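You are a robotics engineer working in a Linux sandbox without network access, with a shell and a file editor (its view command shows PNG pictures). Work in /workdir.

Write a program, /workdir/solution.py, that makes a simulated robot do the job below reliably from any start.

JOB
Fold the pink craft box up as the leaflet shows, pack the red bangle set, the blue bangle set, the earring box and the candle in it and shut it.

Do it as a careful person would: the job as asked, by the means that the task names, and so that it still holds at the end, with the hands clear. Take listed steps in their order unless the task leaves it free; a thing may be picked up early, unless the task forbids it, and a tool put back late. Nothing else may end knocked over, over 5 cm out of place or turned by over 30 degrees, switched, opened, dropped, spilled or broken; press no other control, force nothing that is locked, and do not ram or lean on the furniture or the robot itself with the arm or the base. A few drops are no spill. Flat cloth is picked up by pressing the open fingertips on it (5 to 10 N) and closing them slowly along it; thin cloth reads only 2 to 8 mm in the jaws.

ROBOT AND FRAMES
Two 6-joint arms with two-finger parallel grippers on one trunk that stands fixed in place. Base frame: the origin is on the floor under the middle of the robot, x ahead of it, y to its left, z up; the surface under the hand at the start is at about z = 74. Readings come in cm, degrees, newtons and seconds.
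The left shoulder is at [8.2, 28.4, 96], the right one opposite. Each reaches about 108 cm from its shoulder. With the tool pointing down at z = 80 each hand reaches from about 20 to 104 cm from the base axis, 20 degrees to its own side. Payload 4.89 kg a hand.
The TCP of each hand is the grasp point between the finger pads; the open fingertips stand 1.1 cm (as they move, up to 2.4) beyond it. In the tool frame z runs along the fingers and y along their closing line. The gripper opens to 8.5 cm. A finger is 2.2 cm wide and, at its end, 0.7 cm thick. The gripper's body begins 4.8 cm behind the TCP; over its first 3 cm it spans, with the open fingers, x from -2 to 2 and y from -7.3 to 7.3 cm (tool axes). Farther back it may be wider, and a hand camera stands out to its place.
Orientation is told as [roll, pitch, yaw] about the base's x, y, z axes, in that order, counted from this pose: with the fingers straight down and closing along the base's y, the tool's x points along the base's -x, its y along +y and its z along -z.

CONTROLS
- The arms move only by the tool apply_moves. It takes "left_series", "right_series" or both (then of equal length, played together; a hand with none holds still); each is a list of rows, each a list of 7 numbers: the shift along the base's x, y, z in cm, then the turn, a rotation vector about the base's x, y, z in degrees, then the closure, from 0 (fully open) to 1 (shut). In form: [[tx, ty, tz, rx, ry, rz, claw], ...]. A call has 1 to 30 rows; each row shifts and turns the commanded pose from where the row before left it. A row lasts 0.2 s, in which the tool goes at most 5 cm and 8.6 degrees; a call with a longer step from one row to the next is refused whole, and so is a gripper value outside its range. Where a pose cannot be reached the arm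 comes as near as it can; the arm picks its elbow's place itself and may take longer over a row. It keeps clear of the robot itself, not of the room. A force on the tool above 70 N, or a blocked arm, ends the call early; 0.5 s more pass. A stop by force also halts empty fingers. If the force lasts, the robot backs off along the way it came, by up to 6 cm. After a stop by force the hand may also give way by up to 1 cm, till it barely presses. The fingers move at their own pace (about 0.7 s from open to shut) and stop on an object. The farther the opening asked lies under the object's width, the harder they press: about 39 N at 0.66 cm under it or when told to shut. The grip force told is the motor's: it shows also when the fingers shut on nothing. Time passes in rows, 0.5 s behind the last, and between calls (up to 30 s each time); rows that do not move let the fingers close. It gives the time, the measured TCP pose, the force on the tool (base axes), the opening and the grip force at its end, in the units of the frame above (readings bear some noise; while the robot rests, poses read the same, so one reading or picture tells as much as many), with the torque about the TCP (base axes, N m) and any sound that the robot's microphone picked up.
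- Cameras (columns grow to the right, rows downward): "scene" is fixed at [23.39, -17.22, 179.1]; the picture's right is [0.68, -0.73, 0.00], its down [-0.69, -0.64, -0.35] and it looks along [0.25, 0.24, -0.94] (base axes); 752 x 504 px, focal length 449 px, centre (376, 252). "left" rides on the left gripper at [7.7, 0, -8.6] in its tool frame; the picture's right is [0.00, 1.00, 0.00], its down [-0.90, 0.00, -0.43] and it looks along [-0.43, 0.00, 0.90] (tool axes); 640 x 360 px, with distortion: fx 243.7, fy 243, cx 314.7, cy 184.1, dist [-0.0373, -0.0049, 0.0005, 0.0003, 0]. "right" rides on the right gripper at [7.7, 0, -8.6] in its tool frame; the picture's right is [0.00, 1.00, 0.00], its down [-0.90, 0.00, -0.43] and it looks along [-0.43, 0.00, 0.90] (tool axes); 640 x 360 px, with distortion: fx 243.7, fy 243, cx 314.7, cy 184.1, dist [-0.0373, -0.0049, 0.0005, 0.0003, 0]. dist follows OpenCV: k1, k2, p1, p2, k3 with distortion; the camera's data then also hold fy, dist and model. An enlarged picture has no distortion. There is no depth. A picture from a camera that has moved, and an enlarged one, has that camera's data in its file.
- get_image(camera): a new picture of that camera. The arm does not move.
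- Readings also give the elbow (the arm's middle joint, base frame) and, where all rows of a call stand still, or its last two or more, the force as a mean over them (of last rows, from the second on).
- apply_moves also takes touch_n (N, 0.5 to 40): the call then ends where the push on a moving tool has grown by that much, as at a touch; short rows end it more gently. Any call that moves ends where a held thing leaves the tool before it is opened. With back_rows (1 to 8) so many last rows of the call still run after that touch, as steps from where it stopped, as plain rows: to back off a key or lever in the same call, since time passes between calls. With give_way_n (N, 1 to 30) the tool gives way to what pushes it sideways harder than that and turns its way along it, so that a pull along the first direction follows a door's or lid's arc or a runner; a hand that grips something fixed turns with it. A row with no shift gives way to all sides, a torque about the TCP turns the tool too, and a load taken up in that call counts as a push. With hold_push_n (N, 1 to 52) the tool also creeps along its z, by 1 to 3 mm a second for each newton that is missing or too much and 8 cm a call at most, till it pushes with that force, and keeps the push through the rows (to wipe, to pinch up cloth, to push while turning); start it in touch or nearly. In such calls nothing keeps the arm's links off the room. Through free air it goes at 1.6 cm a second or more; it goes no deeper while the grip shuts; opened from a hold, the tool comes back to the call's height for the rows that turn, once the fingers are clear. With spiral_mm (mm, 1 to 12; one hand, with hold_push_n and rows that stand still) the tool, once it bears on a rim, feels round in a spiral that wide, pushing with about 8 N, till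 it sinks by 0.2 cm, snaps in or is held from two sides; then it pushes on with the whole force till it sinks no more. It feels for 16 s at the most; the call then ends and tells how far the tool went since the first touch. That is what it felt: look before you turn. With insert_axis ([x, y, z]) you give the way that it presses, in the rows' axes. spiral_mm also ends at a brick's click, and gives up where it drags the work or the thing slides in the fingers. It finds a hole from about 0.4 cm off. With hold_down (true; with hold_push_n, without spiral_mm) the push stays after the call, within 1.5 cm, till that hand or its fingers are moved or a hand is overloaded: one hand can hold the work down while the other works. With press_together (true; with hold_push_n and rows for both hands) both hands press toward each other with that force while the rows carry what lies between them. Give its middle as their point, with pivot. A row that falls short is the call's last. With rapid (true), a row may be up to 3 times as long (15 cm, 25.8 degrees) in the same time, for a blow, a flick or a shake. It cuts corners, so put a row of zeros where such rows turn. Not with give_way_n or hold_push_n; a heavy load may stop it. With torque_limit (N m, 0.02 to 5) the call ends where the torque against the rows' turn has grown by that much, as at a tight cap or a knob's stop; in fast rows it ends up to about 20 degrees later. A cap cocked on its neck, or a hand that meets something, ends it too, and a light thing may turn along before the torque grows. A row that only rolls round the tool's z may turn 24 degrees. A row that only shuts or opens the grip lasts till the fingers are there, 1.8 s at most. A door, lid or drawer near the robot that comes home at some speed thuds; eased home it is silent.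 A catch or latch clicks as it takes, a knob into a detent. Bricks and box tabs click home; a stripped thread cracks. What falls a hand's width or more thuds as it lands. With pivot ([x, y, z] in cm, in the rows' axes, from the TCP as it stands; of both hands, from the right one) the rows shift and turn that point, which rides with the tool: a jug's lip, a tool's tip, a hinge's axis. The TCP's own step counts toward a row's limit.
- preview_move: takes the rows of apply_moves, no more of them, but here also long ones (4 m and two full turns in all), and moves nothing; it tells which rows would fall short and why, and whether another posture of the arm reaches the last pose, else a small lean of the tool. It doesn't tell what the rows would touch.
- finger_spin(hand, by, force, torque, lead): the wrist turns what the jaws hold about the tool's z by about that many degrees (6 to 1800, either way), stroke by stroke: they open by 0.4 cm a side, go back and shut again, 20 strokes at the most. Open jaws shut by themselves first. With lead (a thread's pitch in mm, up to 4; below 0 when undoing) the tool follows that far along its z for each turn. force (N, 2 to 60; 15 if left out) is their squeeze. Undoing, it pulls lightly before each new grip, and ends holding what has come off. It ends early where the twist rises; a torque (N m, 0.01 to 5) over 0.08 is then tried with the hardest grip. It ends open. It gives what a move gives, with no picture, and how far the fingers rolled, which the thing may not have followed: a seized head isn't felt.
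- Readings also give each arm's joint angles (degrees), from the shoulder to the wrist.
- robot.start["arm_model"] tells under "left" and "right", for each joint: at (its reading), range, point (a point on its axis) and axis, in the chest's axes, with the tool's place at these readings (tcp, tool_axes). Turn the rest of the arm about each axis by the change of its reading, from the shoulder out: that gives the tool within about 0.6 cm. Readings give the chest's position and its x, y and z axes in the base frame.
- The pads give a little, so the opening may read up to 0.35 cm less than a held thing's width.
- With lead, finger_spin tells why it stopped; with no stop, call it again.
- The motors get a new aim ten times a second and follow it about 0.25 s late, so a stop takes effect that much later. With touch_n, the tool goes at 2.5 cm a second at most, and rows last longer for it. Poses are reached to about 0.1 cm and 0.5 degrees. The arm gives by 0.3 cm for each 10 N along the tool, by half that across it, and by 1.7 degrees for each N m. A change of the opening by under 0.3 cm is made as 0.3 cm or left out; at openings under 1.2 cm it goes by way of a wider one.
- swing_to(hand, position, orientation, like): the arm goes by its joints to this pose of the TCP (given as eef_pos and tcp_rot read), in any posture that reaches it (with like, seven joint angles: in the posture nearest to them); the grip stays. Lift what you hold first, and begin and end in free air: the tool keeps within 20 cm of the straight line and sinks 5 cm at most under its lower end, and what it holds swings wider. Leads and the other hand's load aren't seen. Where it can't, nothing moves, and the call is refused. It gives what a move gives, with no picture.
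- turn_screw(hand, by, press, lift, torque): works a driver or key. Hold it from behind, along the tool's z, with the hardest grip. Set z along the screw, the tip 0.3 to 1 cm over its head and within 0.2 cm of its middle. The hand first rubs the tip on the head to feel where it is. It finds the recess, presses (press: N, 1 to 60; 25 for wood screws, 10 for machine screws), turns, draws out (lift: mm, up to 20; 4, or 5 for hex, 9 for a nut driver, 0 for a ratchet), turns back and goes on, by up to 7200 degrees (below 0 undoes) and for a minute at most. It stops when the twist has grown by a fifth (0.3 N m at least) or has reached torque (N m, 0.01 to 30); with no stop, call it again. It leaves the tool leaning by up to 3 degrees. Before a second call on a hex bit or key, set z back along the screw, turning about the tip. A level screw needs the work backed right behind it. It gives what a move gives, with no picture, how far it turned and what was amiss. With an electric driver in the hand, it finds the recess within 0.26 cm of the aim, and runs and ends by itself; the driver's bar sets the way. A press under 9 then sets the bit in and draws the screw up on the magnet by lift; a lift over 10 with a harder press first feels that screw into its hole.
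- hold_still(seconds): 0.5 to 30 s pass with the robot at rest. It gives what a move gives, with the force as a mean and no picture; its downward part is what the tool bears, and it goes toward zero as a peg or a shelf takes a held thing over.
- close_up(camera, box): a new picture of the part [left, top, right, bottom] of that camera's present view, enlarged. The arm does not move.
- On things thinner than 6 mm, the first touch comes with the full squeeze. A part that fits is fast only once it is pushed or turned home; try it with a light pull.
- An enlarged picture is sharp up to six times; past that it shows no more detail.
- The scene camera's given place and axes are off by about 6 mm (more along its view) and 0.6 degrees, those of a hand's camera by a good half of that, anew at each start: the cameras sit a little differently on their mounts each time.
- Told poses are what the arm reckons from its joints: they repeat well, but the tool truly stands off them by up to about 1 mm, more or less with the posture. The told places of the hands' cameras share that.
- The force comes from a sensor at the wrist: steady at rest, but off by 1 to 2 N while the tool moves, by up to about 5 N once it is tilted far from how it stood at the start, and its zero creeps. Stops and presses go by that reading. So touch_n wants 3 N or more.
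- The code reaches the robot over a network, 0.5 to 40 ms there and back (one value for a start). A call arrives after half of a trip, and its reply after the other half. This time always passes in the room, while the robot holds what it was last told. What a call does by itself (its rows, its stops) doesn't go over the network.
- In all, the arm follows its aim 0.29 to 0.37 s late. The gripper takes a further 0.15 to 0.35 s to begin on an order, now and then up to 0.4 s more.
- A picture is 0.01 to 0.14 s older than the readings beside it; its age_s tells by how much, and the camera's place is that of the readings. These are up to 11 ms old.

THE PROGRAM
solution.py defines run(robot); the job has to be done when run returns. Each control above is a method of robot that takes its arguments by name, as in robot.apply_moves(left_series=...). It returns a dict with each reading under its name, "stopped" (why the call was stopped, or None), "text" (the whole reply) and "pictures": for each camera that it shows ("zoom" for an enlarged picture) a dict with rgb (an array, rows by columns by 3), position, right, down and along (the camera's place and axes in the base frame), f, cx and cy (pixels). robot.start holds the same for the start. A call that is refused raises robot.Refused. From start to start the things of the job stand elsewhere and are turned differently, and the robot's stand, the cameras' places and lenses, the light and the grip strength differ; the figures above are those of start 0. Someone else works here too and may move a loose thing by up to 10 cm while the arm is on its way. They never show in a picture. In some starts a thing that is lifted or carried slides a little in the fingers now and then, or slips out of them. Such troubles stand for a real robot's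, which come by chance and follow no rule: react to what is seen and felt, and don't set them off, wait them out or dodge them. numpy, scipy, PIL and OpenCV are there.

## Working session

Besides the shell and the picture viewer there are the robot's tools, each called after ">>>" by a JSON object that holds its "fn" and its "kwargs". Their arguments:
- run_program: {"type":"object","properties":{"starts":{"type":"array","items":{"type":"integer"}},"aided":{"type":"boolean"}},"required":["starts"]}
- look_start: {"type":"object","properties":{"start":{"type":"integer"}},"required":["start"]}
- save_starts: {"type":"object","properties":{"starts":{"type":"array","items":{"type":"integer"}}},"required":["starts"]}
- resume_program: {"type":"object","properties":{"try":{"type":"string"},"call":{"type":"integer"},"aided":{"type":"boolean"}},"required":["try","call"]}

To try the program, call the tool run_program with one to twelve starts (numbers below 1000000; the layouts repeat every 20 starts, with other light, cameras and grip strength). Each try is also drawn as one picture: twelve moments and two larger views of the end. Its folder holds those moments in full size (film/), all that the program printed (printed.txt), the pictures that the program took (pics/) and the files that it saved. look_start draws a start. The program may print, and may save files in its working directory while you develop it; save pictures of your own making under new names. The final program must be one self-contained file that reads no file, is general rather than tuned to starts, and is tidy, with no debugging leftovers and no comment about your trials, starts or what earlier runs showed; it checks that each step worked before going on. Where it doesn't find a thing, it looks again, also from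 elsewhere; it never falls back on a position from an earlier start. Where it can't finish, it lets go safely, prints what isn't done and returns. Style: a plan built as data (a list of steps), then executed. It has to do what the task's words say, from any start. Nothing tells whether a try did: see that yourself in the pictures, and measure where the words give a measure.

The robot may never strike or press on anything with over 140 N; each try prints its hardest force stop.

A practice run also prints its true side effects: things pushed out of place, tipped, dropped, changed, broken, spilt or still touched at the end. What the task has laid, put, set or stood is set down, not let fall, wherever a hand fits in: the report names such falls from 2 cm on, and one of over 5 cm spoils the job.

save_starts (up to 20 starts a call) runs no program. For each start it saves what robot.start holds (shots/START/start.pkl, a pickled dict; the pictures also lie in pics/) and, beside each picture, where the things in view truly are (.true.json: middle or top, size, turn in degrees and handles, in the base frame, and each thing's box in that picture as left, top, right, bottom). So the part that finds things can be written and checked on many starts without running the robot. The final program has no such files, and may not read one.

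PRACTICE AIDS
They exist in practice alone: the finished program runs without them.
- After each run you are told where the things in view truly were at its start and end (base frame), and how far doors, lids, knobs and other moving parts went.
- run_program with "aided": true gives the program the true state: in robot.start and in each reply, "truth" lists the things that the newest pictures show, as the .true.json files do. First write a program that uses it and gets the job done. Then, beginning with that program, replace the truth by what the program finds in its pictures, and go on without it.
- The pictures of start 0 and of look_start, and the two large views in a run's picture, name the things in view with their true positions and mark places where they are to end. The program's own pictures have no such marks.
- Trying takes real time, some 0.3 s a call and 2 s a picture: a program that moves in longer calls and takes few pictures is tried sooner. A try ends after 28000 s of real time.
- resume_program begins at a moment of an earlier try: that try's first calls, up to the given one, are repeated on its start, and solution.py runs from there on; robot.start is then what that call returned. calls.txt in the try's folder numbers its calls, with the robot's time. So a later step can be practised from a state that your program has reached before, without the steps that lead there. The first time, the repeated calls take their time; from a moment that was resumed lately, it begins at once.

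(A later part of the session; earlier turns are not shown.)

```bash
cd /workdir && ls && wc -l src/*.py && cat src/a_base.py src/b_box.py src/c_arm.py
```

```text
dev
geo.py
pics
rect.py
runs
shots
solution.py
src
start0
summ.py
   64 src/a_base.py
  153 src/b_box.py
   96 src/c_arm.py
  197 src/d_see.py
   97 src/e_gift.py
  114 src/f_move.py
  200 src/g_job.py
  378 src/h_fold.py
  149 src/i_pack.py
   58 src/j_plan.py
 1506 total
"""Fold the pink mailer box, pack the four gifts in it and shut it.

Lengths are in cm, angles in degrees. The box frame has its origin on the table under the
middle of the box's floor, u towards the lid, v to the left and z up.
"""
import re
from collections import namedtuple
from itertools import product

import cv2
import numpy as np
from scipy.optimize import least_squares
from scipy.spatial.transform import Rotation

U, V, Z = np.eye(3)
HANDS = ("left", "right")
SIDE = {"left": 1, "right": -1}
OTHER = {"left": "right", "right": "left"}
TABLE_GUESS = 74.0


class Trouble(Exception):
    """A step did not work out."""


def vec(*values):
    return np.array(values, float)


def norm(v):
    return np.linalg.norm(v, axis=-1)


def unit(v):
    return v / norm(v)[..., None]


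def sin(angle):
    return np.sin(np.radians(angle))


def cos(angle):
    return np.cos(np.radians(angle))


def wrap(angle):
    return (angle + 180) % 360 - 180


def turn(rotvec):
    return Rotation.from_rotvec(rotvec, degrees=True).as_matrix()


def steps(first, last, step):
    """Evenly spaced values from first to last, at most step apart."""
    return np.linspace(first, last, int(np.ceil(abs(last - first) / step - 1e-9)) + 1)


def arc(hinge, out, radius, angle, off=0.0):
    """Point on a panel that lay along `out` and is raised by `angle`; `off` its outer face."""
    along, normal = cos(angle) * out + sin(angle) * Z, sin(angle) * out - cos(angle) * Z
    return hinge + radius * along + off * normal


# ----------------------------------------------------------------------------- the box
# The blank is a tree of flat panels. Each is given by its parent, a point on its crease,
# the way it points from there when flat, and its outline (anticlockwise) on the flat blank.

CARD = 0.3
Panel = namedtuple("Panel", "parent hinge out outline length normals offsets pink")


def make_panel(parent, hinge, out, outline, creases=(0,)):
    """`creases` numbers the sides of the outline that are folds rather than cut edges."""
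    outline = np.array(outline, float)
    sides = np.roll(outline, -1, 0) - outline
    normals = unit(np.stack([sides[:, 1], -sides[:, 0], 0 * sides[:, 0]], 1))
    normals *= np.sign(((outline - outline.mean(0)) * normals[:, :2]).sum(1))[:, None]
    offsets = (normals[:, :2] * outline).sum(1)
    pink = [k in creases for k in range(len(outline))] + [True, True]
    hinge = vec(*hinge, CARD / 2)
    return Panel(parent, hinge, out, outline, ((outline - hinge[:2]) @ out[:2]).max(),
                 np.vstack([normals, Z, -Z]), np.r_[offsets, CARD, 0], np.array(pink))


def strip(u0, u1, half0, half1=None):
    half1 = half1 or half0
    return [(u0, half0), (u0, -half0), (u1, -half1), (u1, half1)]


def make_blank():
    panels = {
        "floor": make_panel(None, (0, 0), U, strip(-7.17, 7.17, 8.15), (0, 1, 2, 3)),
        "front wall": make_panel("floor", (-7.17, 0), -U, strip(-7.17, -11.72, 8.3), (0, 2)),
        "wall top": make_panel("front wall", (-11.72, 0), -U, strip(-11.72, -12.35, 7.9), (0, 2)),
        "inner wall": make_panel("wall top", (-12.35, 0), -U, strip(-12.35, -16.7, 7.9, 7.6)),
        "back wall": make_panel("floor", (7.17, 0), U, strip(7.17, 11.66, 8.15), (0, 2)),
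        "lid": make_panel("back wall", (11.66, 0), U, strip(11.66, 24.95, 7.7), (0, 1, 2, 3)),
        "flap": make_panel("lid", (24.95, 0), U, strip(24.95, 28.75, 7.3, 6.1))}
    for name, s in SIDE.items():
        def mirror(*points):
            return [(u, s * v) for u, v in points]
        side = name + " side"
        panels[side] = make_panel("floor", (0, s * 8.15), s * V, mirror(
            (-6.85, 8.15), (6.85, 8.15), (6.85, 12.7), (-6.85, 12.7)), (0, 1, 3))
        panels[name + " front ear"] = make_panel(side, (-6.85, s * 8.15), -U, mirror(
            (-6.85, 12.45), (-6.85, 8.45), (-12.65, 8.45), (-12.65, 11.45), (-10.8, 12.45)))
        panels[name + " back ear"] = make_panel(side, (6.85, s * 8.15), U, mirror(
            (6.85, 12.45), (6.85, 8.45), (12.1, 8.45), (12.1, 11.45), (10.2, 12.45)))
        panels[name + " wing"] = make_panel("lid", (18.3, s * 7.7), s * V, mirror(
            (24.3, 7.7), (12.3, 7.7), (12.7, 8.8), (13.5, 9.7), (14.7, 10.6), (16.4, 11.45), (23, 11.45)))
    return panels


PANELS = make_blank()


def outline_points(spacing):
    """Points along all edges of both faces of each panel, with the edges' directions."""
    found = {}
    for name, panel in PANELS.items():
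        rows = []
        for a, b, out in zip(panel.outline, np.roll(panel.outline, -1, 0), panel.normals):
            count = int(norm(b - a) / spacing)
            rows += [(*(a + (b - a) * (k + 0.5) / count), z, *out) for k in range(count) for z in (0, CARD)
                     if count < 5 or 0 < k < count - 1]
        rows = np.array(rows)
        on_tab = (rows[:, 0] < -16.6) & (abs(abs(rows[:, 1]) - 4.5) < 2)
        found[name] = rows[~on_tab]
    return found


def face_points(spacing):
    """Points spread over the middle plane of each panel."""
    found = {}
    for name, panel in PANELS.items():
        low, high = panel.outline.min(0) + 0.3, panel.outline.max(0) - 0.3
        grid = vec(*product(steps(low[0], high[0], spacing), steps(low[1], high[1], spacing), [CARD / 2]))
        found[name] = grid[(grid @ panel.normals.T < panel.offsets).all(1)]
    return found


EDGE_POINTS, FACE_POINTS = outline_points(0.6), face_points(1.5)


class Box:
    """Where the box stands and how far each crease is folded."""

    def __init__(self, x, y, heading, table, angles=None):
        self.x, self.y, self.heading, self.table = x, y, heading, table
        self.angles = dict(angles or dict.fromkeys(PANELS, 0.0))

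    def but(self, angles=(), shift=(0, 0, 0, 0)):
        return Box(*(vec(self.x, self.y, self.heading, self.table) + shift), {**self.angles, **dict(angles)})

    @property
    def origin(self):
        return vec(self.x, self.y, self.table)

    @property
    def axes(self):
        return turn(self.heading * Z)

    def to_base(self, points):
        return np.asarray(points, float) @ self.axes.T + self.origin

    def from_base(self, points):
        return (points - self.origin) @ self.axes

    def poses(self, ways):
        """Hand poses given in the box frame, in the base frame."""
        poses = np.array(ways, float).reshape(-1, 7)
        poses[:, :3] = self.to_base(poses[:, :3])
        poses[:, 3:5] = poses[:, 3:5] @ self.axes[:2, :2].T
        poses[:, 5] += self.heading
        return poses

    def frames(self):
        """For each panel, the turn and shift that take it from the flat blank to its place."""
        folds = turn([np.cross(p.out, Z) * self.angles[name] for name, p in PANELS.items()])
        frames = {None: (self.axes, self.origin)}
        for fold, (name, panel) in zip(folds, PANELS.items()):
            axes, shift = frames[panel.parent]
            frames[name] = axes @ fold, shift + axes @ (panel.hinge - fold @ panel.hinge)
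        del frames[None]
        return frames

    def place(self, points):
        return np.vstack([points[name][:, :3] @ axes.T + shift for name, (axes, shift) in self.frames().items()])

    def balls(self):
        """Small balls on the parts of the box that stand up."""
        points = self.place(FACE_POINTS)
        points = points[points[:, 2] > self.table + 1]
        return np.c_[points, np.full(len(points), 0.4)]

    def cast(self, eye, rays, names=PANELS):
        """For each ray, how far off it meets the card (or inf), and whether that is pink there."""
        depth, pink = np.full(len(rays), np.inf), np.zeros(len(rays), bool)
        frames = self.frames()
        for name in names:
            (axes, shift), panel = frames[name], PANELS[name]
            normals = panel.normals @ axes.T
            slope = normals @ rays.T + 1e-12
            reach = (panel.offsets - normals @ (eye - shift))[:, None] / slope
            entry = np.where(slope < 0, reach, 0)
            near = entry.max(0)
            hit = (near < np.where(slope > 0, reach, np.inf).min(0)) & (near < depth) & (near > 0)
            depth[hit], pink[hit] = near[hit], panel.pink[entry[:, hit].argmax(0)]
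        return depth, pink


def carried_by(name):
    """The panel and all that hang on it."""
    return [name] + [n for child, p in PANELS.items() if p.parent == name for n in carried_by(child)]


# ----------------------------------------------------------------------------- the arms
# A hand's pose is [x, y, z, lean x, lean y, yaw, gap]: the TCP, the way and amount that the
# gripper's body leans, its yaw (0: camera towards -x, closing along y) and its opening.

OPEN = 8.52
PAD, PAD_WIDTH = 0.7, 2.2
SHOULDER = vec(6, 42, 96)
UPPER_ARM, FOREARM, ARM_OFFSET, WRIST_LINK, WRIST_TO_TCP = 42.5, 39.2, 13.4, 10.0, 24.2
SHOULDER_BASE, BASE_RADIUS = vec(3, 45.4, 94.6), 18.9
ROLL_LIMIT = 162


def tip_length(gap):
    """How far the fingertips stand beyond the TCP."""
    return np.sqrt(5.75 ** 2 - (gap / 2 - 0.57) ** 2) - 3.36


def tilt(lean):
    lean = np.asarray(lean, float)
    return turn(np.stack([-lean[..., 1], lean[..., 0], 0 * lean[..., 0]], -1))


def tool_axes(pose):
    return tilt(pose[..., 3:5]) @ turn(pose[..., 5:6] * Z) * vec(-1, 1, -1)


def way(at, lean=(0, 0), gap=0.0, off=(0, 0), yaw=0.0):
    """The pose that brings the point `off` from the middle of the fingertips to `at`."""
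    tcp = np.asarray(at, float) + tilt(lean[:2]) @ vec(-off[0], -off[1], tip_length(gap))
    return vec(*tcp, lean[0], lean[1], yaw, gap)


def posture(hand, poses):
    """Joint places of an arm for the poses, and by how much it is within its range."""
    side, axes = SIDE[hand], tool_axes(poses)
    down = axes[:, :, 2]
    shoulder = SHOULDER * vec(1, side, 1)
    wrist = poses[:, :3] - WRIST_TO_TCP * down
    rel = wrist - shoulder
    swing = np.degrees(np.arctan2(rel[:, 1], rel[:, 0])
                       + side * np.arcsin(np.clip(ARM_OFFSET / norm(rel[:, :2]), 0, 1)))
    ahead = np.stack([cos(swing), sin(swing), 0 * swing], 1)
    inward = side * np.cross(ahead, Z)
    link = side * unit(np.cross(inward, down))
    knee = wrist - WRIST_LINK * link
    end = knee - ARM_OFFSET * inward - shoulder
    span = norm(end)
    rise = np.arctan2(end[:, 2], (end * ahead).sum(1)) + np.arccos(np.clip(
        (UPPER_ARM ** 2 + span ** 2 - FOREARM ** 2) / (2 * UPPER_ARM * span), -1, 1))
    elbow = shoulder + UPPER_ARM * (np.cos(rise)[:, None] * ahead + np.sin(rise)[:, None] * Z)
    across = axes[:, :, 0]
    roll = np.degrees(np.arctan2((np.cross(link, across) * down).sum(1), -(link * across).sum(1)))
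    roll = poses[:, 5] - swing + wrap(roll - poses[:, 5] + swing)
    from_base = norm(end + shoulder - 2 * inward - SHOULDER_BASE * vec(1, side, 1)) - BASE_RADIUS
    spare = np.min([UPPER_ARM + FOREARM - 1 - span, (ROLL_LIMIT - abs(roll)) / 3, from_base], 0)
    return dict(shoulder=shoulder + 0 * wrist, elbow=elbow, end=end + shoulder, knee=knee, wrist=wrist,
                inward=inward, link=link, axes=axes, swing=swing, roll=roll, spare=spare)


def hand_balls(poses):
    """Balls (x, y, z, radius) that cover the gripper; the first four are the finger pads."""
    half, tip = poses[:, 6] / 2, tip_length(poses[:, 6])
    balls = [(0, s * (half + out), tip - back, r)
             for out, back, r in ((0.35, 0.8, 1.0), (0.5, 2.7, 1.2)) for s in (1, -1)]
    for s in (1, -1):
        balls += [(0, s * (half + 1.5), tip - 5.0, 1.7), (0, s * (0.6 * half + 3.0), tip - 7.2, 1.9),
                  (0, s * (0.25 * half + 4.4), tip - 9.3, 2.0), (0, s * (0.5 * half + 0.5), tip - 7.0, 2.0)]
    balls += [(0, 0, -7.5, 3.4), (0, 0, -10.5, 4.2), (0, 0, -14, 4.2), (0, 0, -17.5, 4.2),
              (8.2, 0, -9.6, 2.9), (5.5, 0, -12, 2.2), (-4.2, 0, -11.5, 2.7)]
    local = np.stack([np.stack(np.broadcast_arrays(*ball, half)[:4], 1) for ball in balls], 1)
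    local[..., :3] = poses[:, None, :3] + local[..., :3] @ tool_axes(poses).transpose(0, 2, 1)
    return local


def arm_balls(hand, poses):
    """Balls that cover the gripper and the arm."""
    p = posture(hand, poses)
    inward, down = p["inward"], p["axes"][:, :, 2]
    tubes = [(p["wrist"] + 3 * down, p["wrist"] - 3 * down, 4.4, 3),
             (p["knee"] + 5 * p["link"], p["knee"] - 3 * p["link"], 4.4, 3),
             (p["end"] + 8 * inward, p["end"] - 2 * inward, 4.4, 4),
             (p["end"], p["elbow"], 4.9, 10),
             (p["elbow"] + 16 * inward, p["elbow"] + 2 * inward, 6.5, 4),
             (p["elbow"] + 13.8 * inward, p["shoulder"] + 13.8 * inward, 6.3, 9)]
    balls = [np.c_[a + (b - a) * t, np.full(len(poses), r)] for a, b, r, n in tubes for t in np.linspace(0, 1, n)]
    return np.concatenate([hand_balls(poses), np.stack(balls, 1)], 1)


def room(balls, others):
    """For each set of balls, its least distance from the other balls."""
    a, b = balls.reshape(-1, 4).astype(np.float32), others.reshape(-1, 4).astype(np.float32)
    square = (a[:, :3] ** 2).sum(1)[:, None] + (b[:, :3] ** 2).sum(1) - 2 * a[:, :3] @ b[:, :3].T
    distance = (np.sqrt(np.maximum(square, 0)) - b[:, 3]).min(1, initial=99) - a[:, 3]
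    return distance.reshape(len(balls), -1).min(1)
```

```bash
cd /workdir && cat src/f_move.py src/g_job.py
```

```text
# ----------------------------------------------------------------------------- moving

FAST = 4.5


class Rig:
    """The robot's two hands, moved by poses in the base frame."""

    def __init__(self, robot):
        self.robot, self.reading, self.heard, self.carrier = robot, dict(robot.start), "", None
        self.pose = {hand: vec(0, 0, 0, 0, 0, 0, self.reading[hand + "_gripper_width"]) for hand in HANDS}
        self.mounts = {camera: np.zeros(6) for camera in (*HANDS, "scene")}
        for hand in HANDS:
            self.sync(hand)

    def measured(self, hand):
        axes = Rotation.from_euler("xyz", self.reading[hand + "_tcp_rot"], degrees=True).as_matrix()
        lean = np.degrees(axes[:2, 2] / np.sinc(np.arccos(min(axes[2, 2], 1)) / np.pi))
        spin = tilt(lean).T @ axes
        pose = vec(*self.reading[hand + "_eef_pos"], *lean, np.degrees(np.arctan2(spin[1, 0], spin[0, 0])),
                   self.reading[hand + "_gripper_width"])
        pose[5] = self.pose[hand][5] + wrap(pose[5] - self.pose[hand][5])
        return pose

    def sync(self, hand):
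        """Go on from where the hand truly is."""
        self.pose[hand] = np.r_[self.measured(hand)[:6], self.pose[hand][6]]

    def balls(self, hand):
        return arm_balls(hand, self.measured(hand)[None])[0]

    def view(self, camera, picture=None):
        picture = picture or self.robot.get_image(camera=camera)["pictures"][camera]
        return View(camera, picture, self.mounts[camera], np.vstack([self.balls(hand) for hand in HANDS]))

    def track(self, paths, speed, still=0):
        """The poses, row by row, that take the hands through their paths side by side."""
        chains = {hand: np.vstack([self.pose[hand], path]) for hand, path in paths.items()}
        legs = np.array([np.diff(chain, axis=0) for chain in chains.values()])
        turning = np.hypot(1.05 * norm(legs[..., 3:5]), legs[..., 5])
        counts = np.ceil(np.maximum(norm(legs[..., :3]) / speed, turning / 7.5).max(0) + 1e-9).astype(int)
        times = np.concatenate([[0]] + [k + np.arange(1, n + 1) / n for k, n in enumerate(counts)]
                               + [[len(counts)] * still])
        return {hand: np.stack([np.interp(times, np.arange(len(chain)), c) for c in chain.T], 1)
                for hand, chain in chains.items()}

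    @staticmethod
    def rows(track):
        axes = tool_axes(track)
        turns = Rotation.from_matrix(axes[1:] @ axes[:-1].transpose(0, 2, 1)).as_rotvec(degrees=True)
        return np.c_[np.diff(track[:, :3], axis=0), turns, np.clip(1 - track[1:, 6] / OPEN, 0, 1)].round(5).tolist()

    def play(self, paths, speed=FAST, still=0, **options):
        """Move the hands, `speed` cm a row at most. Returns whether a touch ended the move."""
        tracks = self.track(paths, speed, still)
        for first in range(0, len(next(iter(tracks.values()))) - 1, 30):
            parts = {hand: track[first:first + 31] for hand, track in tracks.items()}
            reply = self.robot.apply_moves(**{h + "_series": self.rows(part) for h, part in parts.items()}, **options)
            self.reading = {**self.reading, **reply}
            self.heard += "".join(line for line in reply["text"].splitlines() if "heard" in line)
            stop = reply["stopped"] or ""
            row = int((re.findall(r"row (\d+)", stop) or [30])[0])
            for hand, part in parts.items():
                self.pose[hand] = part[:row + 1][-1].copy()
                if stop:
                    self.sync(hand)
            if "as was asked" in stop:
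                return True
            if "left the tool" in stop and not self.carrier:
                rest = {hand: track[min(first + row, len(track) - 1):] for hand, track in tracks.items()}
                return self.play(rest, speed, **options)
            if stop:
                raise Trouble(stop.split(";")[0])
        return False


class Hand:
    """One hand at work: it keeps its chosen path's yaw and is moved by ways in the box frame."""

    def __init__(self, job, name, path, choice):
        self.job, self.rig, self.name, self.choice = job, job.rig, name, choice
        self.yaw, self.path = path[0, 5], path - path[0, 5] * np.eye(7)[5]

    def poses(self, ways):
        poses = self.job.box.poses(ways)
        now = self.rig.pose[self.name][5]
        poses[:, 5] = now + wrap(poses[:, 5] + self.yaw - now)
        return poses

    def go(self, ways, speed=2.0, still=0, **options):
        return self.rig.play({self.name: self.poses(ways)}, speed, still, **options)

    def shift(self, by, speed=2.0, still=0, **options):
        goal = self.rig.pose[self.name] + np.r_[self.job.box.axes @ by, 0, 0, 0, 0]
        return self.rig.play({self.name: [goal]}, speed, still, **options)

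    def grip(self, gap):
        """Set the opening; returns the opening that came about."""
        self.rig.play({self.name: [np.r_[self.rig.pose[self.name][:6], gap]]}, still=2)
        return self.rig.measured(self.name)[6]

    def rise(self, by):
        self.shift(by * Z, 2.5)
        self.rig.sync(self.name)

    def force(self):
        return vec(*self.rig.reading[self.name + "_force"]) @ self.job.box.axes

    def tip(self, off=0 * U):
        """Where the point `off` from the middle of the fingertips truly is."""
        pose, box = self.rig.measured(self.name), self.job.box
        return box.from_base(pose[:3] + tilt(pose[3:5]) @ (box.axes @ off - tip_length(pose[6]) * Z))


# ----------------------------------------------------------------------------- planning

LEAFLET_SLOPE, LEAFLET_HEIGHT = 0.72, 28.0
BEAM_FRONT, BEAM_TOP = 16.5, 80.0
FINGER_BALLS = 12
PARK = {hand: vec(42, 33 * side, 96, 0, 0, 0, OPEN) for hand, side in SIDE.items()}
# Room that a hand likes to have: to its joint limits, the robot's beam, the leaflet, the
# gifts, the box and the other arm.
COMFORT = vec(4, 1, 2, 1.5, 1.5, 3)

# Ways of doing one thing: for each, a path of poses in the box frame and what it costs.
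Options = namedtuple("Options", "paths costs")


def options(paths, yaws, costs=None):
    """Each path with each yaw; long paths are thinned out."""
    paths = np.array(paths, float)
    paths = paths[:, np.linspace(0, paths.shape[1] - 1, min(paths.shape[1], 16)).round().astype(int)]
    return Options(np.vstack([paths + yaw * np.eye(7)[5] for yaw in yaws]),
                   np.tile(np.zeros(len(paths)) if costs is None else costs, len(yaws)))


def raised(pose, by):
    return pose + by * np.eye(7)[2]


def strain(clearances, comfort):
    """The cost of tight room; no room costs without end."""
    return np.where(clearances < 0, np.inf, 3 * (np.maximum(comfort - clearances, 0) / comfort) ** 2)


class Job:
    """What is known of the scene, and moves that keep clear of it."""

    def __init__(self, robot):
        self.rig = Rig(robot)
        self.box = Box(48, 0, 0, TABLE_GUESS)
        self.fence = np.zeros((0, 3))
        self.gifts, self.packed = {}, set()

    def set_fence(self):
        """The leaflet's stand leans back from somewhere behind all that lies on the table."""
        if not len(self.fence):
            self.fence = vec(*[(cos(a), sin(a), -999) for a in self.box.heading + steps(-40, 40, 20)])
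        seen = np.vstack([self.box.place(EDGE_POINTS), self.gift_balls()[:, :3]])[:, :2]
        self.fence[:, 2] = np.maximum(self.fence[:, 2], (seen @ self.fence[:, :2].T).max(0) + 0.5)

    def move_box(self, by):
        self.box = self.box.but(shift=(*(self.box.axes @ by)[:2], 0, 0))

    def gift_balls(self):
        return np.vstack([gift.balls() for gift in self.gifts.values()] + [np.zeros((0, 4))])

    def clearances(self, hand, poses, card, touching=False):
        """For each pose, the room to the joint limits, the beam, the leaflet, the gifts and `card`."""
        balls = hand_balls(poses)
        if self.rig.carrier == hand:
            load = poses[:, None, :3] + vec((1.9, 0, 1.7), (-1.9, 0, 1.7)) @ tool_axes(poses).transpose(0, 2, 1)
            balls = np.hstack([balls, np.concatenate([load, np.ones((len(poses), 2, 1))], 2)])
        x, z, radius = balls[..., 0], balls[..., 2], balls[..., 3]
        height = z - self.box.table
        beam = np.hypot(np.maximum(x - BEAM_FRONT, 0), np.maximum(z - BEAM_TOP, 0)) - radius
        beam[:, :FINGER_BALLS] -= 1.5
        slant = (self.fence[:, 2] - balls[..., :2] @ self.fence[:, :2].T).min(-1, initial=99) + LEAFLET_SLOPE * height
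        leaflet = np.maximum(slant / np.hypot(1, LEAFLET_SLOPE), height - LEAFLET_HEIGHT) - radius + 2
        return np.stack([posture(hand, poses)["spare"], beam.min(1), leaflet.min(1), room(balls, self.gift_balls()) + 0.5,
                         room(balls[:, FINGER_BALLS * touching:], card) + 0.3], 1)

    def rate(self, hand, choices, card, touching):
        """The options' paths for this hand in the base frame, and their whole costs."""
        paths = self.box.poses(choices.paths).reshape(choices.paths.shape)
        roll = paths[:, 0, 5] - posture(hand, paths[:, 0])["swing"]
        paths[..., 5] += (wrap(roll) - roll)[:, None]
        least = self.clearances(hand, paths.reshape(-1, 7), card, touching).reshape(len(paths), -1, 5).min(1)
        travel = paths[:, 0] - self.rig.pose[hand]
        across = np.maximum(-SIDE[hand] * paths[:, 0, 1], 0)
        return paths, (choices.costs + strain(least, COMFORT[:5]).sum(1) + abs(wrap(roll)) / 300 + (across / 12) ** 2
                       + np.maximum(norm(travel[:, :3]) / 4.5, abs(travel[:, 5]) / 7.5) / 40)

    def choose(self, works, helps=None, states=(), hands=HANDS, both_touch=False, gripping=False):
        """Share a task out between the hands, with the box as it is and in the other `states`.

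        Returns (hand, first pose, option's number) for the working hand, then for the helping one.
        """
        card = np.vstack([self.box.but(state).balls() for state in ({}, *states)])
        best, plan = np.inf, None
        for hand in hands:
            paths, costs = self.rate(hand, works, self.box.balls(), not gripping)
            if helps is None:
                if costs.min() < best:
                    best, plan = costs.min(), [(hand, paths[costs.argmin(), 0], costs.argmin())]
                continue
            other = OTHER[hand]
            its_paths, its_costs = self.rate(other, helps, self.box.balls() if both_touch else card, both_touch)
            its_balls = arm_balls(other, its_paths.reshape(-1, 7)).reshape(len(its_paths), -1, 4)
            for k in np.argsort(costs):
                some = np.flatnonzero(costs[k] + its_costs < best)
                if len(some):
                    apart = room(its_balls[some], arm_balls(hand, paths[k]))
                    totals = costs[k] + its_costs[some] + 2 * strain(apart, COMFORT[5])
                    if totals.min() < best:
                        j = some[totals.argmin()]
                        best, plan = totals.min(), [(hand, paths[k, 0], k), (other, its_paths[j, 0], j)]
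        if plan is None:
            raise Trouble("there is no room for the hands")
        return plan

    def route(self, hand, goal):
        """A way through free air from where the hand is to the pose `goal`, or None."""
        start, card, others = self.rig.pose[hand], self.box.balls(), self.rig.balls(OTHER[hand])

        def measure(poses):
            return np.c_[self.clearances(hand, poses, card), room(arm_balls(hand, poses), others)].min(0)

        def moved(pose, height, aside):
            return pose + vec(0, aside * SIDE[hand], max(0, self.box.table + height - pose[2]), 0, 0, 0, 0)

        if measure(goal[None])[5] < 0:
            return None
        wanted = np.minimum(np.minimum(measure(start[None]), measure(goal[None])) - 0.4, (1, 0.5, 2, 2, 1.8, 2))
        detours = sorted(product((0, 10, 15, 24, 33), (0, 8, 18, 30)),
                         key=lambda d: d[0] * (9 if self.rig.carrier else 1) + 1.5 * d[1])
        best = -0.8, None
        for height, aside in detours:
            path = [moved(start, height, 0), moved(start, height, aside),
                    moved(goal, height, aside), moved(goal, height, 0), goal]
            path = [p for p, after in zip(path, path[1:]) if (p != after).any() and (p != start).any()] + [goal]
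            margin = (measure(self.rig.track({hand: path}, 2.5)[hand]) - wanted).min()
            if margin >= 0:
                return path
            best = max(best, (margin, path), key=lambda b: b[0])
        return best[1]

    def fly(self, hand, goal, make_way=True):
        """Bring a hand to a pose in free air and let it come to rest."""
        for _ in range(3):
            path = self.route(hand, goal)
            if path is None and make_way:
                self.park(OTHER[hand])
                path = self.route(hand, goal)
            if path is None:
                raise Trouble(f"no free way for the {hand} hand")
            self.rig.play({hand: path}, 3.0 if self.rig.carrier else FAST, still=1)
            self.rig.sync(hand)
            if norm(self.rig.pose[hand][:3] - goal[:3]) < 0.6 and abs(self.rig.pose[hand] - goal)[3:6].max() < 3:
                return
        raise Trouble(f"the {hand} hand does not get to its place")

    def park(self, hand):
        yaw, gap = self.rig.pose[hand][5:]
        self.fly(hand, np.r_[PARK[hand][:5], np.clip(yaw, -100, 100), gap], make_way=False)

    def arrive(self, plan):
        """Bring the hands to their first poses, the one that is in the other's way first."""
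        order = list(plan)
        if len(order) > 1 and self.route(*order[0][:2]) is None:
            order.reverse()
        for hand, pose, _ in order + order[:-1]:
            if norm(self.rig.pose[hand] - pose) > 3 or abs(self.rig.pose[hand] - pose)[[0, 1, 2, 6]].max() > 0.7:
                self.fly(hand, pose)

    def take_places(self, works, helps=None, **conditions):
        """Bring the hands over their places and look; begin anew where the box has been moved.

        Returns the hands, each with its option's number in `choice`.
        """
        for _ in range(3):
            plan, before = self.choose(works, helps, **conditions), self.box
            self.arrive(plan)
            self.look()
            if norm(self.box.origin - before.origin) < 1.2 and abs(self.box.heading - before.heading) < 4:
                return [Hand(self, hand, choices.paths[k], k) for (hand, _, k), choices in zip(plan, (works, helps))]
        raise Trouble("the box does not stay in one place")

    def views(self, cameras=HANDS):
        views = [self.rig.view(camera) for camera in cameras]
        for view in views:
            view.balance_on_table(self.box)
        return views

    def look(self, *creases):
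        """Bring the box's place and folds up to date; `creases` may stand at any angle."""
        def fitted(box):
            box, shares, counts = fit_box(box, views, [name for name in PANELS if box.angles[name] or name in creases])
            return box, counts.sum() / max((counts / np.maximum(shares, 0.01)).sum(), 80)

        views = self.views()
        box, share = fitted(self.box)
        for name in creases:
            trial = box.but({name: scan_crease(box, views, name, steps(0, 120, 10))})
            if abs(trial.angles[name] - box.angles[name]) > 15:
                box, share = fitted(trial)
        if share < 0.6:
            box, share = max((box, share), fitted(search(box, views + self.views(["scene"]), 12, 30)), key=lambda f: f[1])
        if share < 0.4:
            raise Trouble("the box is not seen where it should be")
        self.box = box
        return [box.angles[name] for name in creases]
```

```bash
cd /workdir && cat src/h_fold.py
```

```text
# ----------------------------------------------------------------------------- folding
# One hand pins the card to the table. The other pries a panel up by its cut edge with the
# rubber of one finger, then folds it over with shut fingers. A crease springs back by about
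# half, so each is folded far beyond the angle it is to keep.

ALONG_V, ALONG_U = (0, 180), (90, -90)
HOVER = 6.5
FRONT_CREASE, BACK_CREASE = vec(-7.17, 0, CARD / 2), vec(7.17, 0, CARD / 2)
ROLL_CREASE, INNER_LENGTH = vec(-12, 0, CARD / 2), 4.65
FRONT_WALL_AT = -6.85


def pin_options(spots, leans=(20, 30), bearings=steps(0, 315, 45)):
    """Shut fingers over any of the spots, leaning towards any of the bearings."""
    paths, costs = [], []
    for (rank, spot), lean, towards in product(enumerate(spots), leans, bearings):
        low = way((*spot, CARD + 0.35 + 1.2 * sin(lean)), lean * vec(cos(towards), sin(towards)))
        paths.append([raised(low, HOVER - 1), low])
        costs.append(0.4 * rank + lean / 30 + abs(sin(2 * towards)) / 3)
    return options(paths, ALONG_V + ALONG_U, costs)


def pin(hand, push, give=1.5):
    """Hold the card down at the hand's chosen spot, where it may give by so much."""
    hand.go(hand.path[:2], 1.2)
    lowest = hand.tip()[2] - give
    for _ in range(3):
        hand.shift(0 * Z, still=5, hold_push_n=push, hold_down=True, insert_axis=[0, 0, -1])
        if hand.force()[2] > 0.75 * push or hand.tip()[2] < lowest:
            break
    if hand.force()[2] < 0.5 * push or hand.tip()[2] < lowest:
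        raise Trouble("the card is not held down")


def pry_way(hinge, out, radius, angle):
    return way(arc(hinge, out, radius, angle), 4.5 * out, 6, 3 * out)


def pry_ways(hinge, out, length, top):
    low = pry_way(hinge * (1, 1, 0), out, length + 0.8, 0)
    return [raised(low, HOVER), low] + [pry_way(hinge, out, length, a) for a in steps(0, top, 30)]


def pry(hand, hinge, out, length, top):
    """Press the outer finger on the panel's edge and swing it up by `top`."""
    hover, low = pry_ways(hinge, out, length, top)[:2]
    hand.go([hover, raised(low, 0.6)])
    free = hand.force()
    touched = hand.go([raised(low, -0.5)], 0.15, touch_n=3)
    hinge = vec(*hinge[:2], hand.tip(3 * out)[2] - 0.03)
    if not touched or hinge[2] > 0.28:
        raise Trouble("the finger does not get down beside the card")
    radius = length - 0.5
    for _ in range(4):
        hand.go([pry_way(hinge, out, radius, 0)], 0.4, still=1)
        push = (hand.force() - free) @ out
        if push > 11:
            break
        radius -= (13 - push) / 20
    else:
        raise Trouble("the card's edge is not felt")
    crept = (hand.tip(3 * out) - hinge) @ out - length
    hand.job.move_box(crept * out)
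    hand.go([pry_way(hinge, out, radius - crept, a) for a in steps(5, top, 5)]
            + [pry_way(hinge, out, length + 1.2, top - 10)], 0.6)


def fold_ways(hinge, out, length, top, lean):
    """Shut fingers come under a pried panel and fold it to `top`."""
    points = [arc(hinge, out, length + 1.5, 0) + 3.5 * Z, arc(hinge, out, length + 0.6, 0) + 0.35 * Z]
    for angle in steps(15, top, 7.5):
        point = arc(hinge, out, length, angle, 0.15) - 1.1 * min(1, angle / 30) * Z
        points.append(point if angle < 90 else arc(hinge, out, length - 1.1, angle, 0.15))
    return [way(np.maximum(point, (-99, -99, 0.4)), lean * out, 0, -0.7 * out) for point in points]


def fold(hand, hinge, out, length, top, lean):
    ways = fold_ways(hinge, out, length, top, lean)
    hand.go(ways[:1], still=2)
    hand.go(ways[1:], 0.8, still=3)
    back = [arc(hinge, out, length - 1.1, a, 0.15) for a in steps(top, top / 2, 12)]
    back += [arc(hinge, out, length - 1.1, top / 2, 1.5)]
    ways = [way(point, lean * out, 0, -0.7 * out) for point in back]
    hand.go(ways + [raised(ways[-1], 5)], 1.5)


def clear_spot(job, hinges, out, length):
    """Of these points on a crease, the first at whose edge the gifts leave room for a finger."""
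    poses = job.box.poses([pry_ways(hinge, out, length, 0)[1] for hinge in hinges])
    poses[:, 5] += 90 * abs(out[0])
    return hinges[np.minimum(room(hand_balls(poses), job.gift_balls()), 1.0).argmax()]


def crease(job, name, top, rests, shifts, pins, push):
    """Fold a flat panel so that it rests within the angles `rests`."""
    panel = PANELS[name]
    out, across = panel.out, abs(np.cross(panel.out, Z))
    hinge = clear_spot(job, [panel.hinge + shift * across for shift in shifts], out, panel.length)
    spots = [(hinge - depth * out)[:2] for depth in pins]
    leans = (15, 8)
    paths = [pry_ways(hinge, out, panel.length, 60) + fold_ways(hinge, out, panel.length, top, lean)[::2] for lean in leans]
    worker, holder = job.take_places(options(paths, ALONG_U if out[0] else ALONG_V, (0, 0.5)), pin_options(spots),
                                     states=[{name: 90}, {name: 135}, {name: top}])
    lean = leans[worker.choice % len(leans)]
    pin(holder, push)
    if job.box.angles[name] < 15:
        pry(worker, hinge, out, panel.length, 60)
        job.box.angles[name] = 28.0
    fold(worker, hinge, out, panel.length, top, lean)
    job.box.angles[name] = top * 0.54
    holder.rise(HOVER + 2)
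    angle = job.look(name)[0]
    if not rests[0] <= angle <= rests[1]:
        raise Trouble(f"the {name} rests at {angle:.0f} degrees")


def fold_side(job, side):
    crease(job, side + " side", 145, (66, 100), (0, 2, -2, 3.5, -3.5), (11, 9.5, 12.5), 32)


def fold_wing(job, side):
    crease(job, side + " wing", 175, (86, 110), (1.2, 0, 2.4, 3.4, -0.6), (10.7, 9.2, 12), 38)


def fold_flap(job):
    crease(job, "flap", 125, (48, 80), (0, 2, -2), (11.4, 9.5, 15), 34)


def ear_ways(end, side, wall, top, lean):
    """Shut fingers swing an ear in; `end` is -1 at the front and 1 at the back."""
    up, inward = vec(0, side * cos(wall), sin(wall)), vec(0, -side * sin(wall), cos(wall))
    hinge = vec(end * 6.85, side * 8.15, CARD / 2) + 1.3 * up

    def at(angle, away=0.0):
        along, behind = cos(angle) * end * U + sin(angle) * inward, sin(angle) * end * U - cos(angle) * inward
        thickness = 1.1 * abs(sin(angle)) + 0.75 * abs(cos(angle))
        return way(hinge + 4.3 * along + (0.15 + thickness + away) * behind, lean * side * V)

    beside = at(-8, 1 + 3 * sin(90 - wall - lean))
    back = [at(angle) for angle in steps(top, 70, 15)]
    return ([raised(beside, 6), beside] + [at(angle) for angle in steps(0, top, 10)] + 4 * [at(top)]
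            + back + [raised(back[-1], 5.5)])


def fold_ears(job, side):
    """Fold a side's ears in; that drags the side outwards, so it is pushed upright again."""
    s, wall = SIDE[side], side + " side"
    ears = {f"{side} front ear": (-1, 160), f"{side} back ear": (1, 160)}
    upright = [way((0, s * v, z), 15 * s * V) for v, z in ((12, 8), (12, 3.2), (8.85, 3.2), (11.5, 3.2), (11.5, 8))]
    leans = (90 - job.box.angles[wall]) * vec(1, 0.5, 0)
    paths = [[w for end, top in ears.values() for w in ear_ways(end, s, job.box.angles[wall], top, lean)[::4]]
             + upright[:3] for lean in leans]
    worker, holder = job.take_places(options(paths, ALONG_V, (0, 0.7, 1.4)), pin_options([(0, -s * 3), (0, -s * 4.5)]),
                                     states=[dict.fromkeys(ears, angle) for angle in (90, 130)])
    pin(holder, 34)
    for name, (end, top) in ears.items():
        if job.box.angles[name] < 76:
            ways = ear_ways(end, s, job.box.angles[wall], top, leans[worker.choice % len(leans)])
            worker.go(ways[:1], 3)
            worker.go(ways[1:], 1.5)
            job.box.angles[name] = top * 0.51
    worker.go(upright[:2], 3)
    worker.go(upright[2:], 1.0)
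    holder.rise(HOVER + 2)
    if min(job.look(*ears)) < 74 or job.box.angles[wall] < 66:
        raise Trouble(f"the {side} ears do not stand square")


def slide(job, distance):
    """Take the box by a side wall and slide it along u."""
    def on_wall(side, u, height):
        out, angle = SIDE[side] * V, job.box.angles[side + " side"]
        return way(arc(u * U + PANELS[side + " side"].hinge, out, height, angle), (90 - angle) * out, 2.6)

    paths = [[on_wall(side, 0, HOVER + 1), on_wall(side, 0, 2.5), on_wall(side, distance, 2.5)] for side in SIDE]
    hand, = job.take_places(options(paths, ALONG_V))
    hand.go(hand.path[:2])
    if hand.grip(0) < 0.12:
        raise Trouble("the side is not between the fingers")
    hand.shift(distance * U, 0.8)
    job.move_box(distance * U)
    hand.grip(2.6)
    hand.go(hand.path[:1])
    job.look()


def free_front(job):
    """Slide the blank back where the robot's beam leaves no room at its front edge."""
    def beam_room(distance):
        poses = job.box.poses([pry_way(ROLL_CREASE * (1, 1, 0) + distance * U, -U, INNER_LENGTH + 1.2, 0)])
        return job.clearances("left", poses + 90 * np.eye(7)[5], np.zeros((0, 4)))[0, 1]

    if beam_room(0) < 0.3:
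        slide(job, next((d for d in steps(0.5, 12, 0.5) if beam_room(d) > 0.7), 12))
    if beam_room(0) < 0:
        raise Trouble("the front edge is too near the robot")


def free_back(job):
    """Draw the box forward, so that the hands have room between its flap and the leaflet."""
    def missing():
        reach = (job.box.place(EDGE_POINTS)[:, :2] @ job.fence[:, :2].T).max(0)
        return 4 - ((job.fence[:, 2] - reach) / (job.fence[:, :2] @ job.box.axes[:2, 0])).min()

    if missing() > 0.7:
        slide(job, -min(missing(), 10))
    if missing() > 1.2:
        raise Trouble("the box did not slide forward")


def front_pins():
    return pin_options([(3, 0), (4.5, 0), (3, 2), (3, -2), (6, 0)], (22, 30, 38), steps(-90, 90, 30))


def raise_front(job):
    """Pry the inner wall up, take it and raise the front wall with it."""
    hinge = clear_spot(job, [ROLL_CREASE + shift * V for shift in (0, 1.4, -1.4)], -U, INNER_LENGTH)
    aside = hinge[1] * V
    taking = [way(vec(-17.6, hinge[1], z), -4.5 * U, 6, -3 * U) for z in (3.5, 0.45)]
    for angle in steps(15, 87, 6):
        gap = np.interp(angle, (40, 87), (6, 1.6))
        point = arc(hinge, -U, INNER_LENGTH, angle, 0.15) - np.interp(angle, (55, 87), (1.6, 2.1)) * Z
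        taking.append(way(np.maximum(point, (-99, -99, 0.45)), -np.interp(angle, (60, 87), (4.5, 0)) * U, gap, -gap / 2 * U))
    taking.append(np.r_[way(vec(-12.1, 0, 2.7) + aside)[:6], 1.6])
    carrying = []
    for angle in steps(0, 90, 6):
        inner, link = np.interp(angle, (60, 90), (90, 110)), np.interp(angle, (0, 60, 90), (65, 92, 115))
        crest = arc(arc(FRONT_CREASE + aside, -U, 4.55, angle), -U, 0.63, link)
        carrying.append(way(arc(crest, -U, 2.1, inner), (inner - 90) * U))
    works = options([pry_ways(hinge, -U, INNER_LENGTH, 60) + taking[::4] + carrying[::3]], ALONG_U)
    worker, holder = job.take_places(works, front_pins())
    pin(holder, 34)
    if job.box.angles["wall top"] + job.box.angles["inner wall"] < 15:
        pry(worker, hinge, -U, INNER_LENGTH, 78)
        job.box.angles.update({"wall top": 15.0, "inner wall": 15.0})
    worker.go(taking, 1.5)
    if worker.grip(0) < 0.12:
        raise Trouble("the inner wall is not between the fingers")
    worker.go(carrying + carrying[:7:-2])
    worker.grip(3.8)
    worker.rise(5)
    job.box.angles.update({"front wall": 42.0, "wall top": 18.0, "inner wall": 17.0})
    holder.rise(HOVER + 2)
    if job.look("front wall")[0] < 28:
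        raise Trouble("the front wall does not stand up")


def rolling_ways(s):
    """The far finger pushes the inner wall over and down while the near one backs the front wall.

    Returns the ways for rolling, closing in and squeezing, on the box's side `s`.
    """
    keys = vec((-13, 11, -15, 5.2), (-13, 6.7, -20, 5.2), (-8, 6.8, -32, 5.2), (-4.2, 6.7, -32, 5.2),
               (-3.7, 6, -28, 4), (-3.6, 5.2, -22, 3.9), (-3.7, 4, -12, 3.8))
    rolling = [way((u, 3 * s, z), (lean, 10 * s), gap, (gap + PAD) / 2 * U) for u, z, lean, gap in keys]
    closing = [way((-7.32 - 2.6 * max(sin(lean), 0), 3 * s, z), (lean, 10 * s), gap, -gap / 2 * U)
               for z, lean, gap in ((2.6, -8, 3.2), (2, -4, 2.4), (2.1, 3, 2.3), (2.1, 8, 2.2))]
    squeezing = [np.r_[way((u, 3 * s, z), (lean, 10 * s))[:6], 0.3] for u, z, lean in ((-7.03, 2.1, 8), (FRONT_WALL_AT, 2, 0))]
    return rolling, closing, squeezing


def lock_front(job):
    """Roll the inner wall down over the front ears and press till its tabs click into their slots.

    The second hand first holds the sides upright by the back ears, then presses on the wall.
    """
    def helping(s, lean, yaw):
        return ([way((6.9, 0, z), lean * U, OPEN, yaw=yaw) for z in (9.5, 4.7)]
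                + [way((-6.6, -5.5 * s, z), -25 * s * V, yaw=90 * s) for z in (8, 5.8)])

    sides = (1, -1)
    works = options([np.vstack(rolling_ways(s)) - 90 * s * np.eye(7)[5] for s in sides], [0])
    helps = [(s, lean, yaw) for s in sides for lean in (8, 16, 24) for yaw in (0, 180 * s)]
    worker, helper = job.take_places(works, options([helping(*h) for h in helps], [0], [h[1] / 16 for h in helps]),
                                     both_touch=True)
    rolling, closing, squeezing = rolling_ways(sides[worker.choice])
    pin(helper, 22, give=3)
    worker.go(rolling[:2])
    worker.go(rolling[2:4], 1.0, still=1)
    worker.go(rolling[4:], 0.35)
    job.box.angles.update({"front wall": 90.0, "wall top": 70.0, "inner wall": 110.0})
    job.rig.heard = ""
    worker.go(closing, 0.3, still=2)
    worker.go(squeezing[:1], 0.3, still=5)
    worker.go(np.linspace(*squeezing, 5), still=2)
    if job.rig.measured(worker.name)[6] > 1.5:
        raise Trouble("the inner wall does not come down")
    helper.rise(HOVER + 1)
    job.fly(helper.name, helper.poses(helper.path[2])[0], make_way=False)
    helper.go(helper.path[3:], 1.0)
    for _ in range(8):
        helper.shift(-0.4 * Z, 0.2, still=2)
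        if job.rig.heard.count("click") > 1 or helper.force()[2] > 52:
            break
    worker.grip(2.5)
    helper.rise(7)
    worker.rise(7)
    job.box.angles.update({"front wall": 90.0, "wall top": 90.0, "inner wall": 90.0})
    if job.look("front wall")[0] < 80 or job.rig.heard.count("click") < 2:
        raise Trouble("the tabs did not click home")


def lid_frame(back, lid):
    """The lid's crease, the way the lid points and its outer normal."""
    along, normal = arc(0, U, 1, back + lid), arc(0, U, 0, back + lid, 1)
    return arc(BACK_CREASE, U, 4.49, back), along, normal


def raise_lid(job):
    """Take the flap and raise the back wall against the ears; it springs half back."""
    def at(back):
        crease_at, along, _ = lid_frame(back, back / 12)
        flap = np.interp(back, (0, 90), (70, 135))
        return way(arc(crease_at + 13.29 * along, U, 1.6, flap), (90 - flap) * U)

    def opened(pose, back_off):
        return np.r_[pose[:3] + back_off * tilt(pose[3:5])[:, 2], pose[3:6], 3.2]

    raising = [at(back) for back in steps(0, 90, 4.5)]
    works = options([[opened(raising[0], 5)] + raising[::2]], ALONG_U)
    pins = pin_options([(0, 2), (0, -2), (-2, 2), (-2, -2)], (25, 32, 39), (90, 105, 120, -90, -105, -120))
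    worker, holder = job.take_places(works, pins, states=[{"back wall": 90, "lid": 10}])
    pin(holder, 25)
    worker.go([opened(raising[0], 5), opened(raising[0], 0)], 1.5)
    if worker.grip(0) < 0.12:
        raise Trouble("the flap is not between the fingers")
    worker.go(raising + 2 * raising[-1:] + raising[:9:-2], 3)
    worker.grip(4)
    worker.shift(5 * tilt(raising[10][3:5])[:, 2])
    job.rig.sync(worker.name)
    job.box.angles.update({"back wall": 35.0, "lid": 0.1, "flap": 55.0})
    holder.rise(HOVER + 2)
    if job.look("back wall")[0] < 22:
        raise Trouble("the lid does not stay up")


def shut_lid(job):
    """One hand swings the lid over; the other stops the box and tucks the flap in."""
    def push(back, lid, reach, lean, away=0.0):
        crease_at, along, normal = lid_frame(back, lid)
        point = crease_at + reach * along + (0.15 + away) * normal
        if back + lid < 85:
            point = crease_at + 13.29 * along + (0.55 + away) * U - 2 * vec(sin(lean), 0, cos(lean))
        return way(point, lean * U, 6, -3.7 * U)

    def front(u, z):
        return way((u, 0, z), -20 * U, OPEN, 1.1 * U)

    def tuck(lid, flap):
        crease_at, along, _ = lid_frame(90, lid)
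        return front(*arc(crease_at + 13.29 * along, U, 2, 90 + lid + flap, 0.15)[::2])

    keys = vec((job.box.angles["back wall"], 0, 11.5, 15), (70, 20, 11.2, 15), (82, 35, 9, 18),
               (86, 55, 6.5, 26), (88, 70, 5.5, 33))
    behind = push(*keys[0], 1.5)
    swinging = [push(*(a + (b - a) * t)) for a, b in zip(keys, keys[1:]) for t in np.arange(1, 7) / 6]
    closing = [push(88, 88, 5.5, 15), push(88, 93, 5.5, 12)]
    stopping = [front(-8.5, 9), front(-8.3, 3.3), front(-7.45, 3.3)]
    works = options([[raised(behind, 7), behind] + swinging[::3] + closing], ALONG_U)
    pusher, stopper = job.take_places(works, options([stopping + [tuck(70, 102)]], [0]), both_touch=True)
    stopper.go(stopping, 1.5)
    pusher.go([raised(behind, 7), behind] + swinging, 1.5)
    stopper.go([front(-8.6, 5), front(-8.3, 8.3)] + [tuck(67, flap) for flap in (65, 80, 90, 102)], 0.6)
    lids = (70, 73, 76, 78.5)
    job.rig.play({stopper.name: stopper.poses([tuck(lid, 102) for lid in lids]),
                  pusher.name: pusher.poses([push(88, lid + 4, 5.5, 101 - lid) for lid in lids])}, 0.4)
    stopper.go([front(-9, 5.6)] + stopping[1:], 0.6)
    pusher.go([push(88, lid, 5.5, np.interp(lid, (82, 88, 93), (22, 15, 12))) for lid in steps(83, 93, 1)], 0.3, still=2)
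    job.box.angles.update({"back wall": 88.0, "lid": 93.0, "flap": 87.0})
    pusher.shift(vec(0.5, 0, 8), 1.0)
    stopper.shift(-1.2 * U)
    stopper.rise(10)
    job.rig.sync(pusher.name)
    job.look("lid")
    if job.box.angles["back wall"] + job.box.angles["lid"] < 176:
        raise Trouble("the lid does not stay shut")
```

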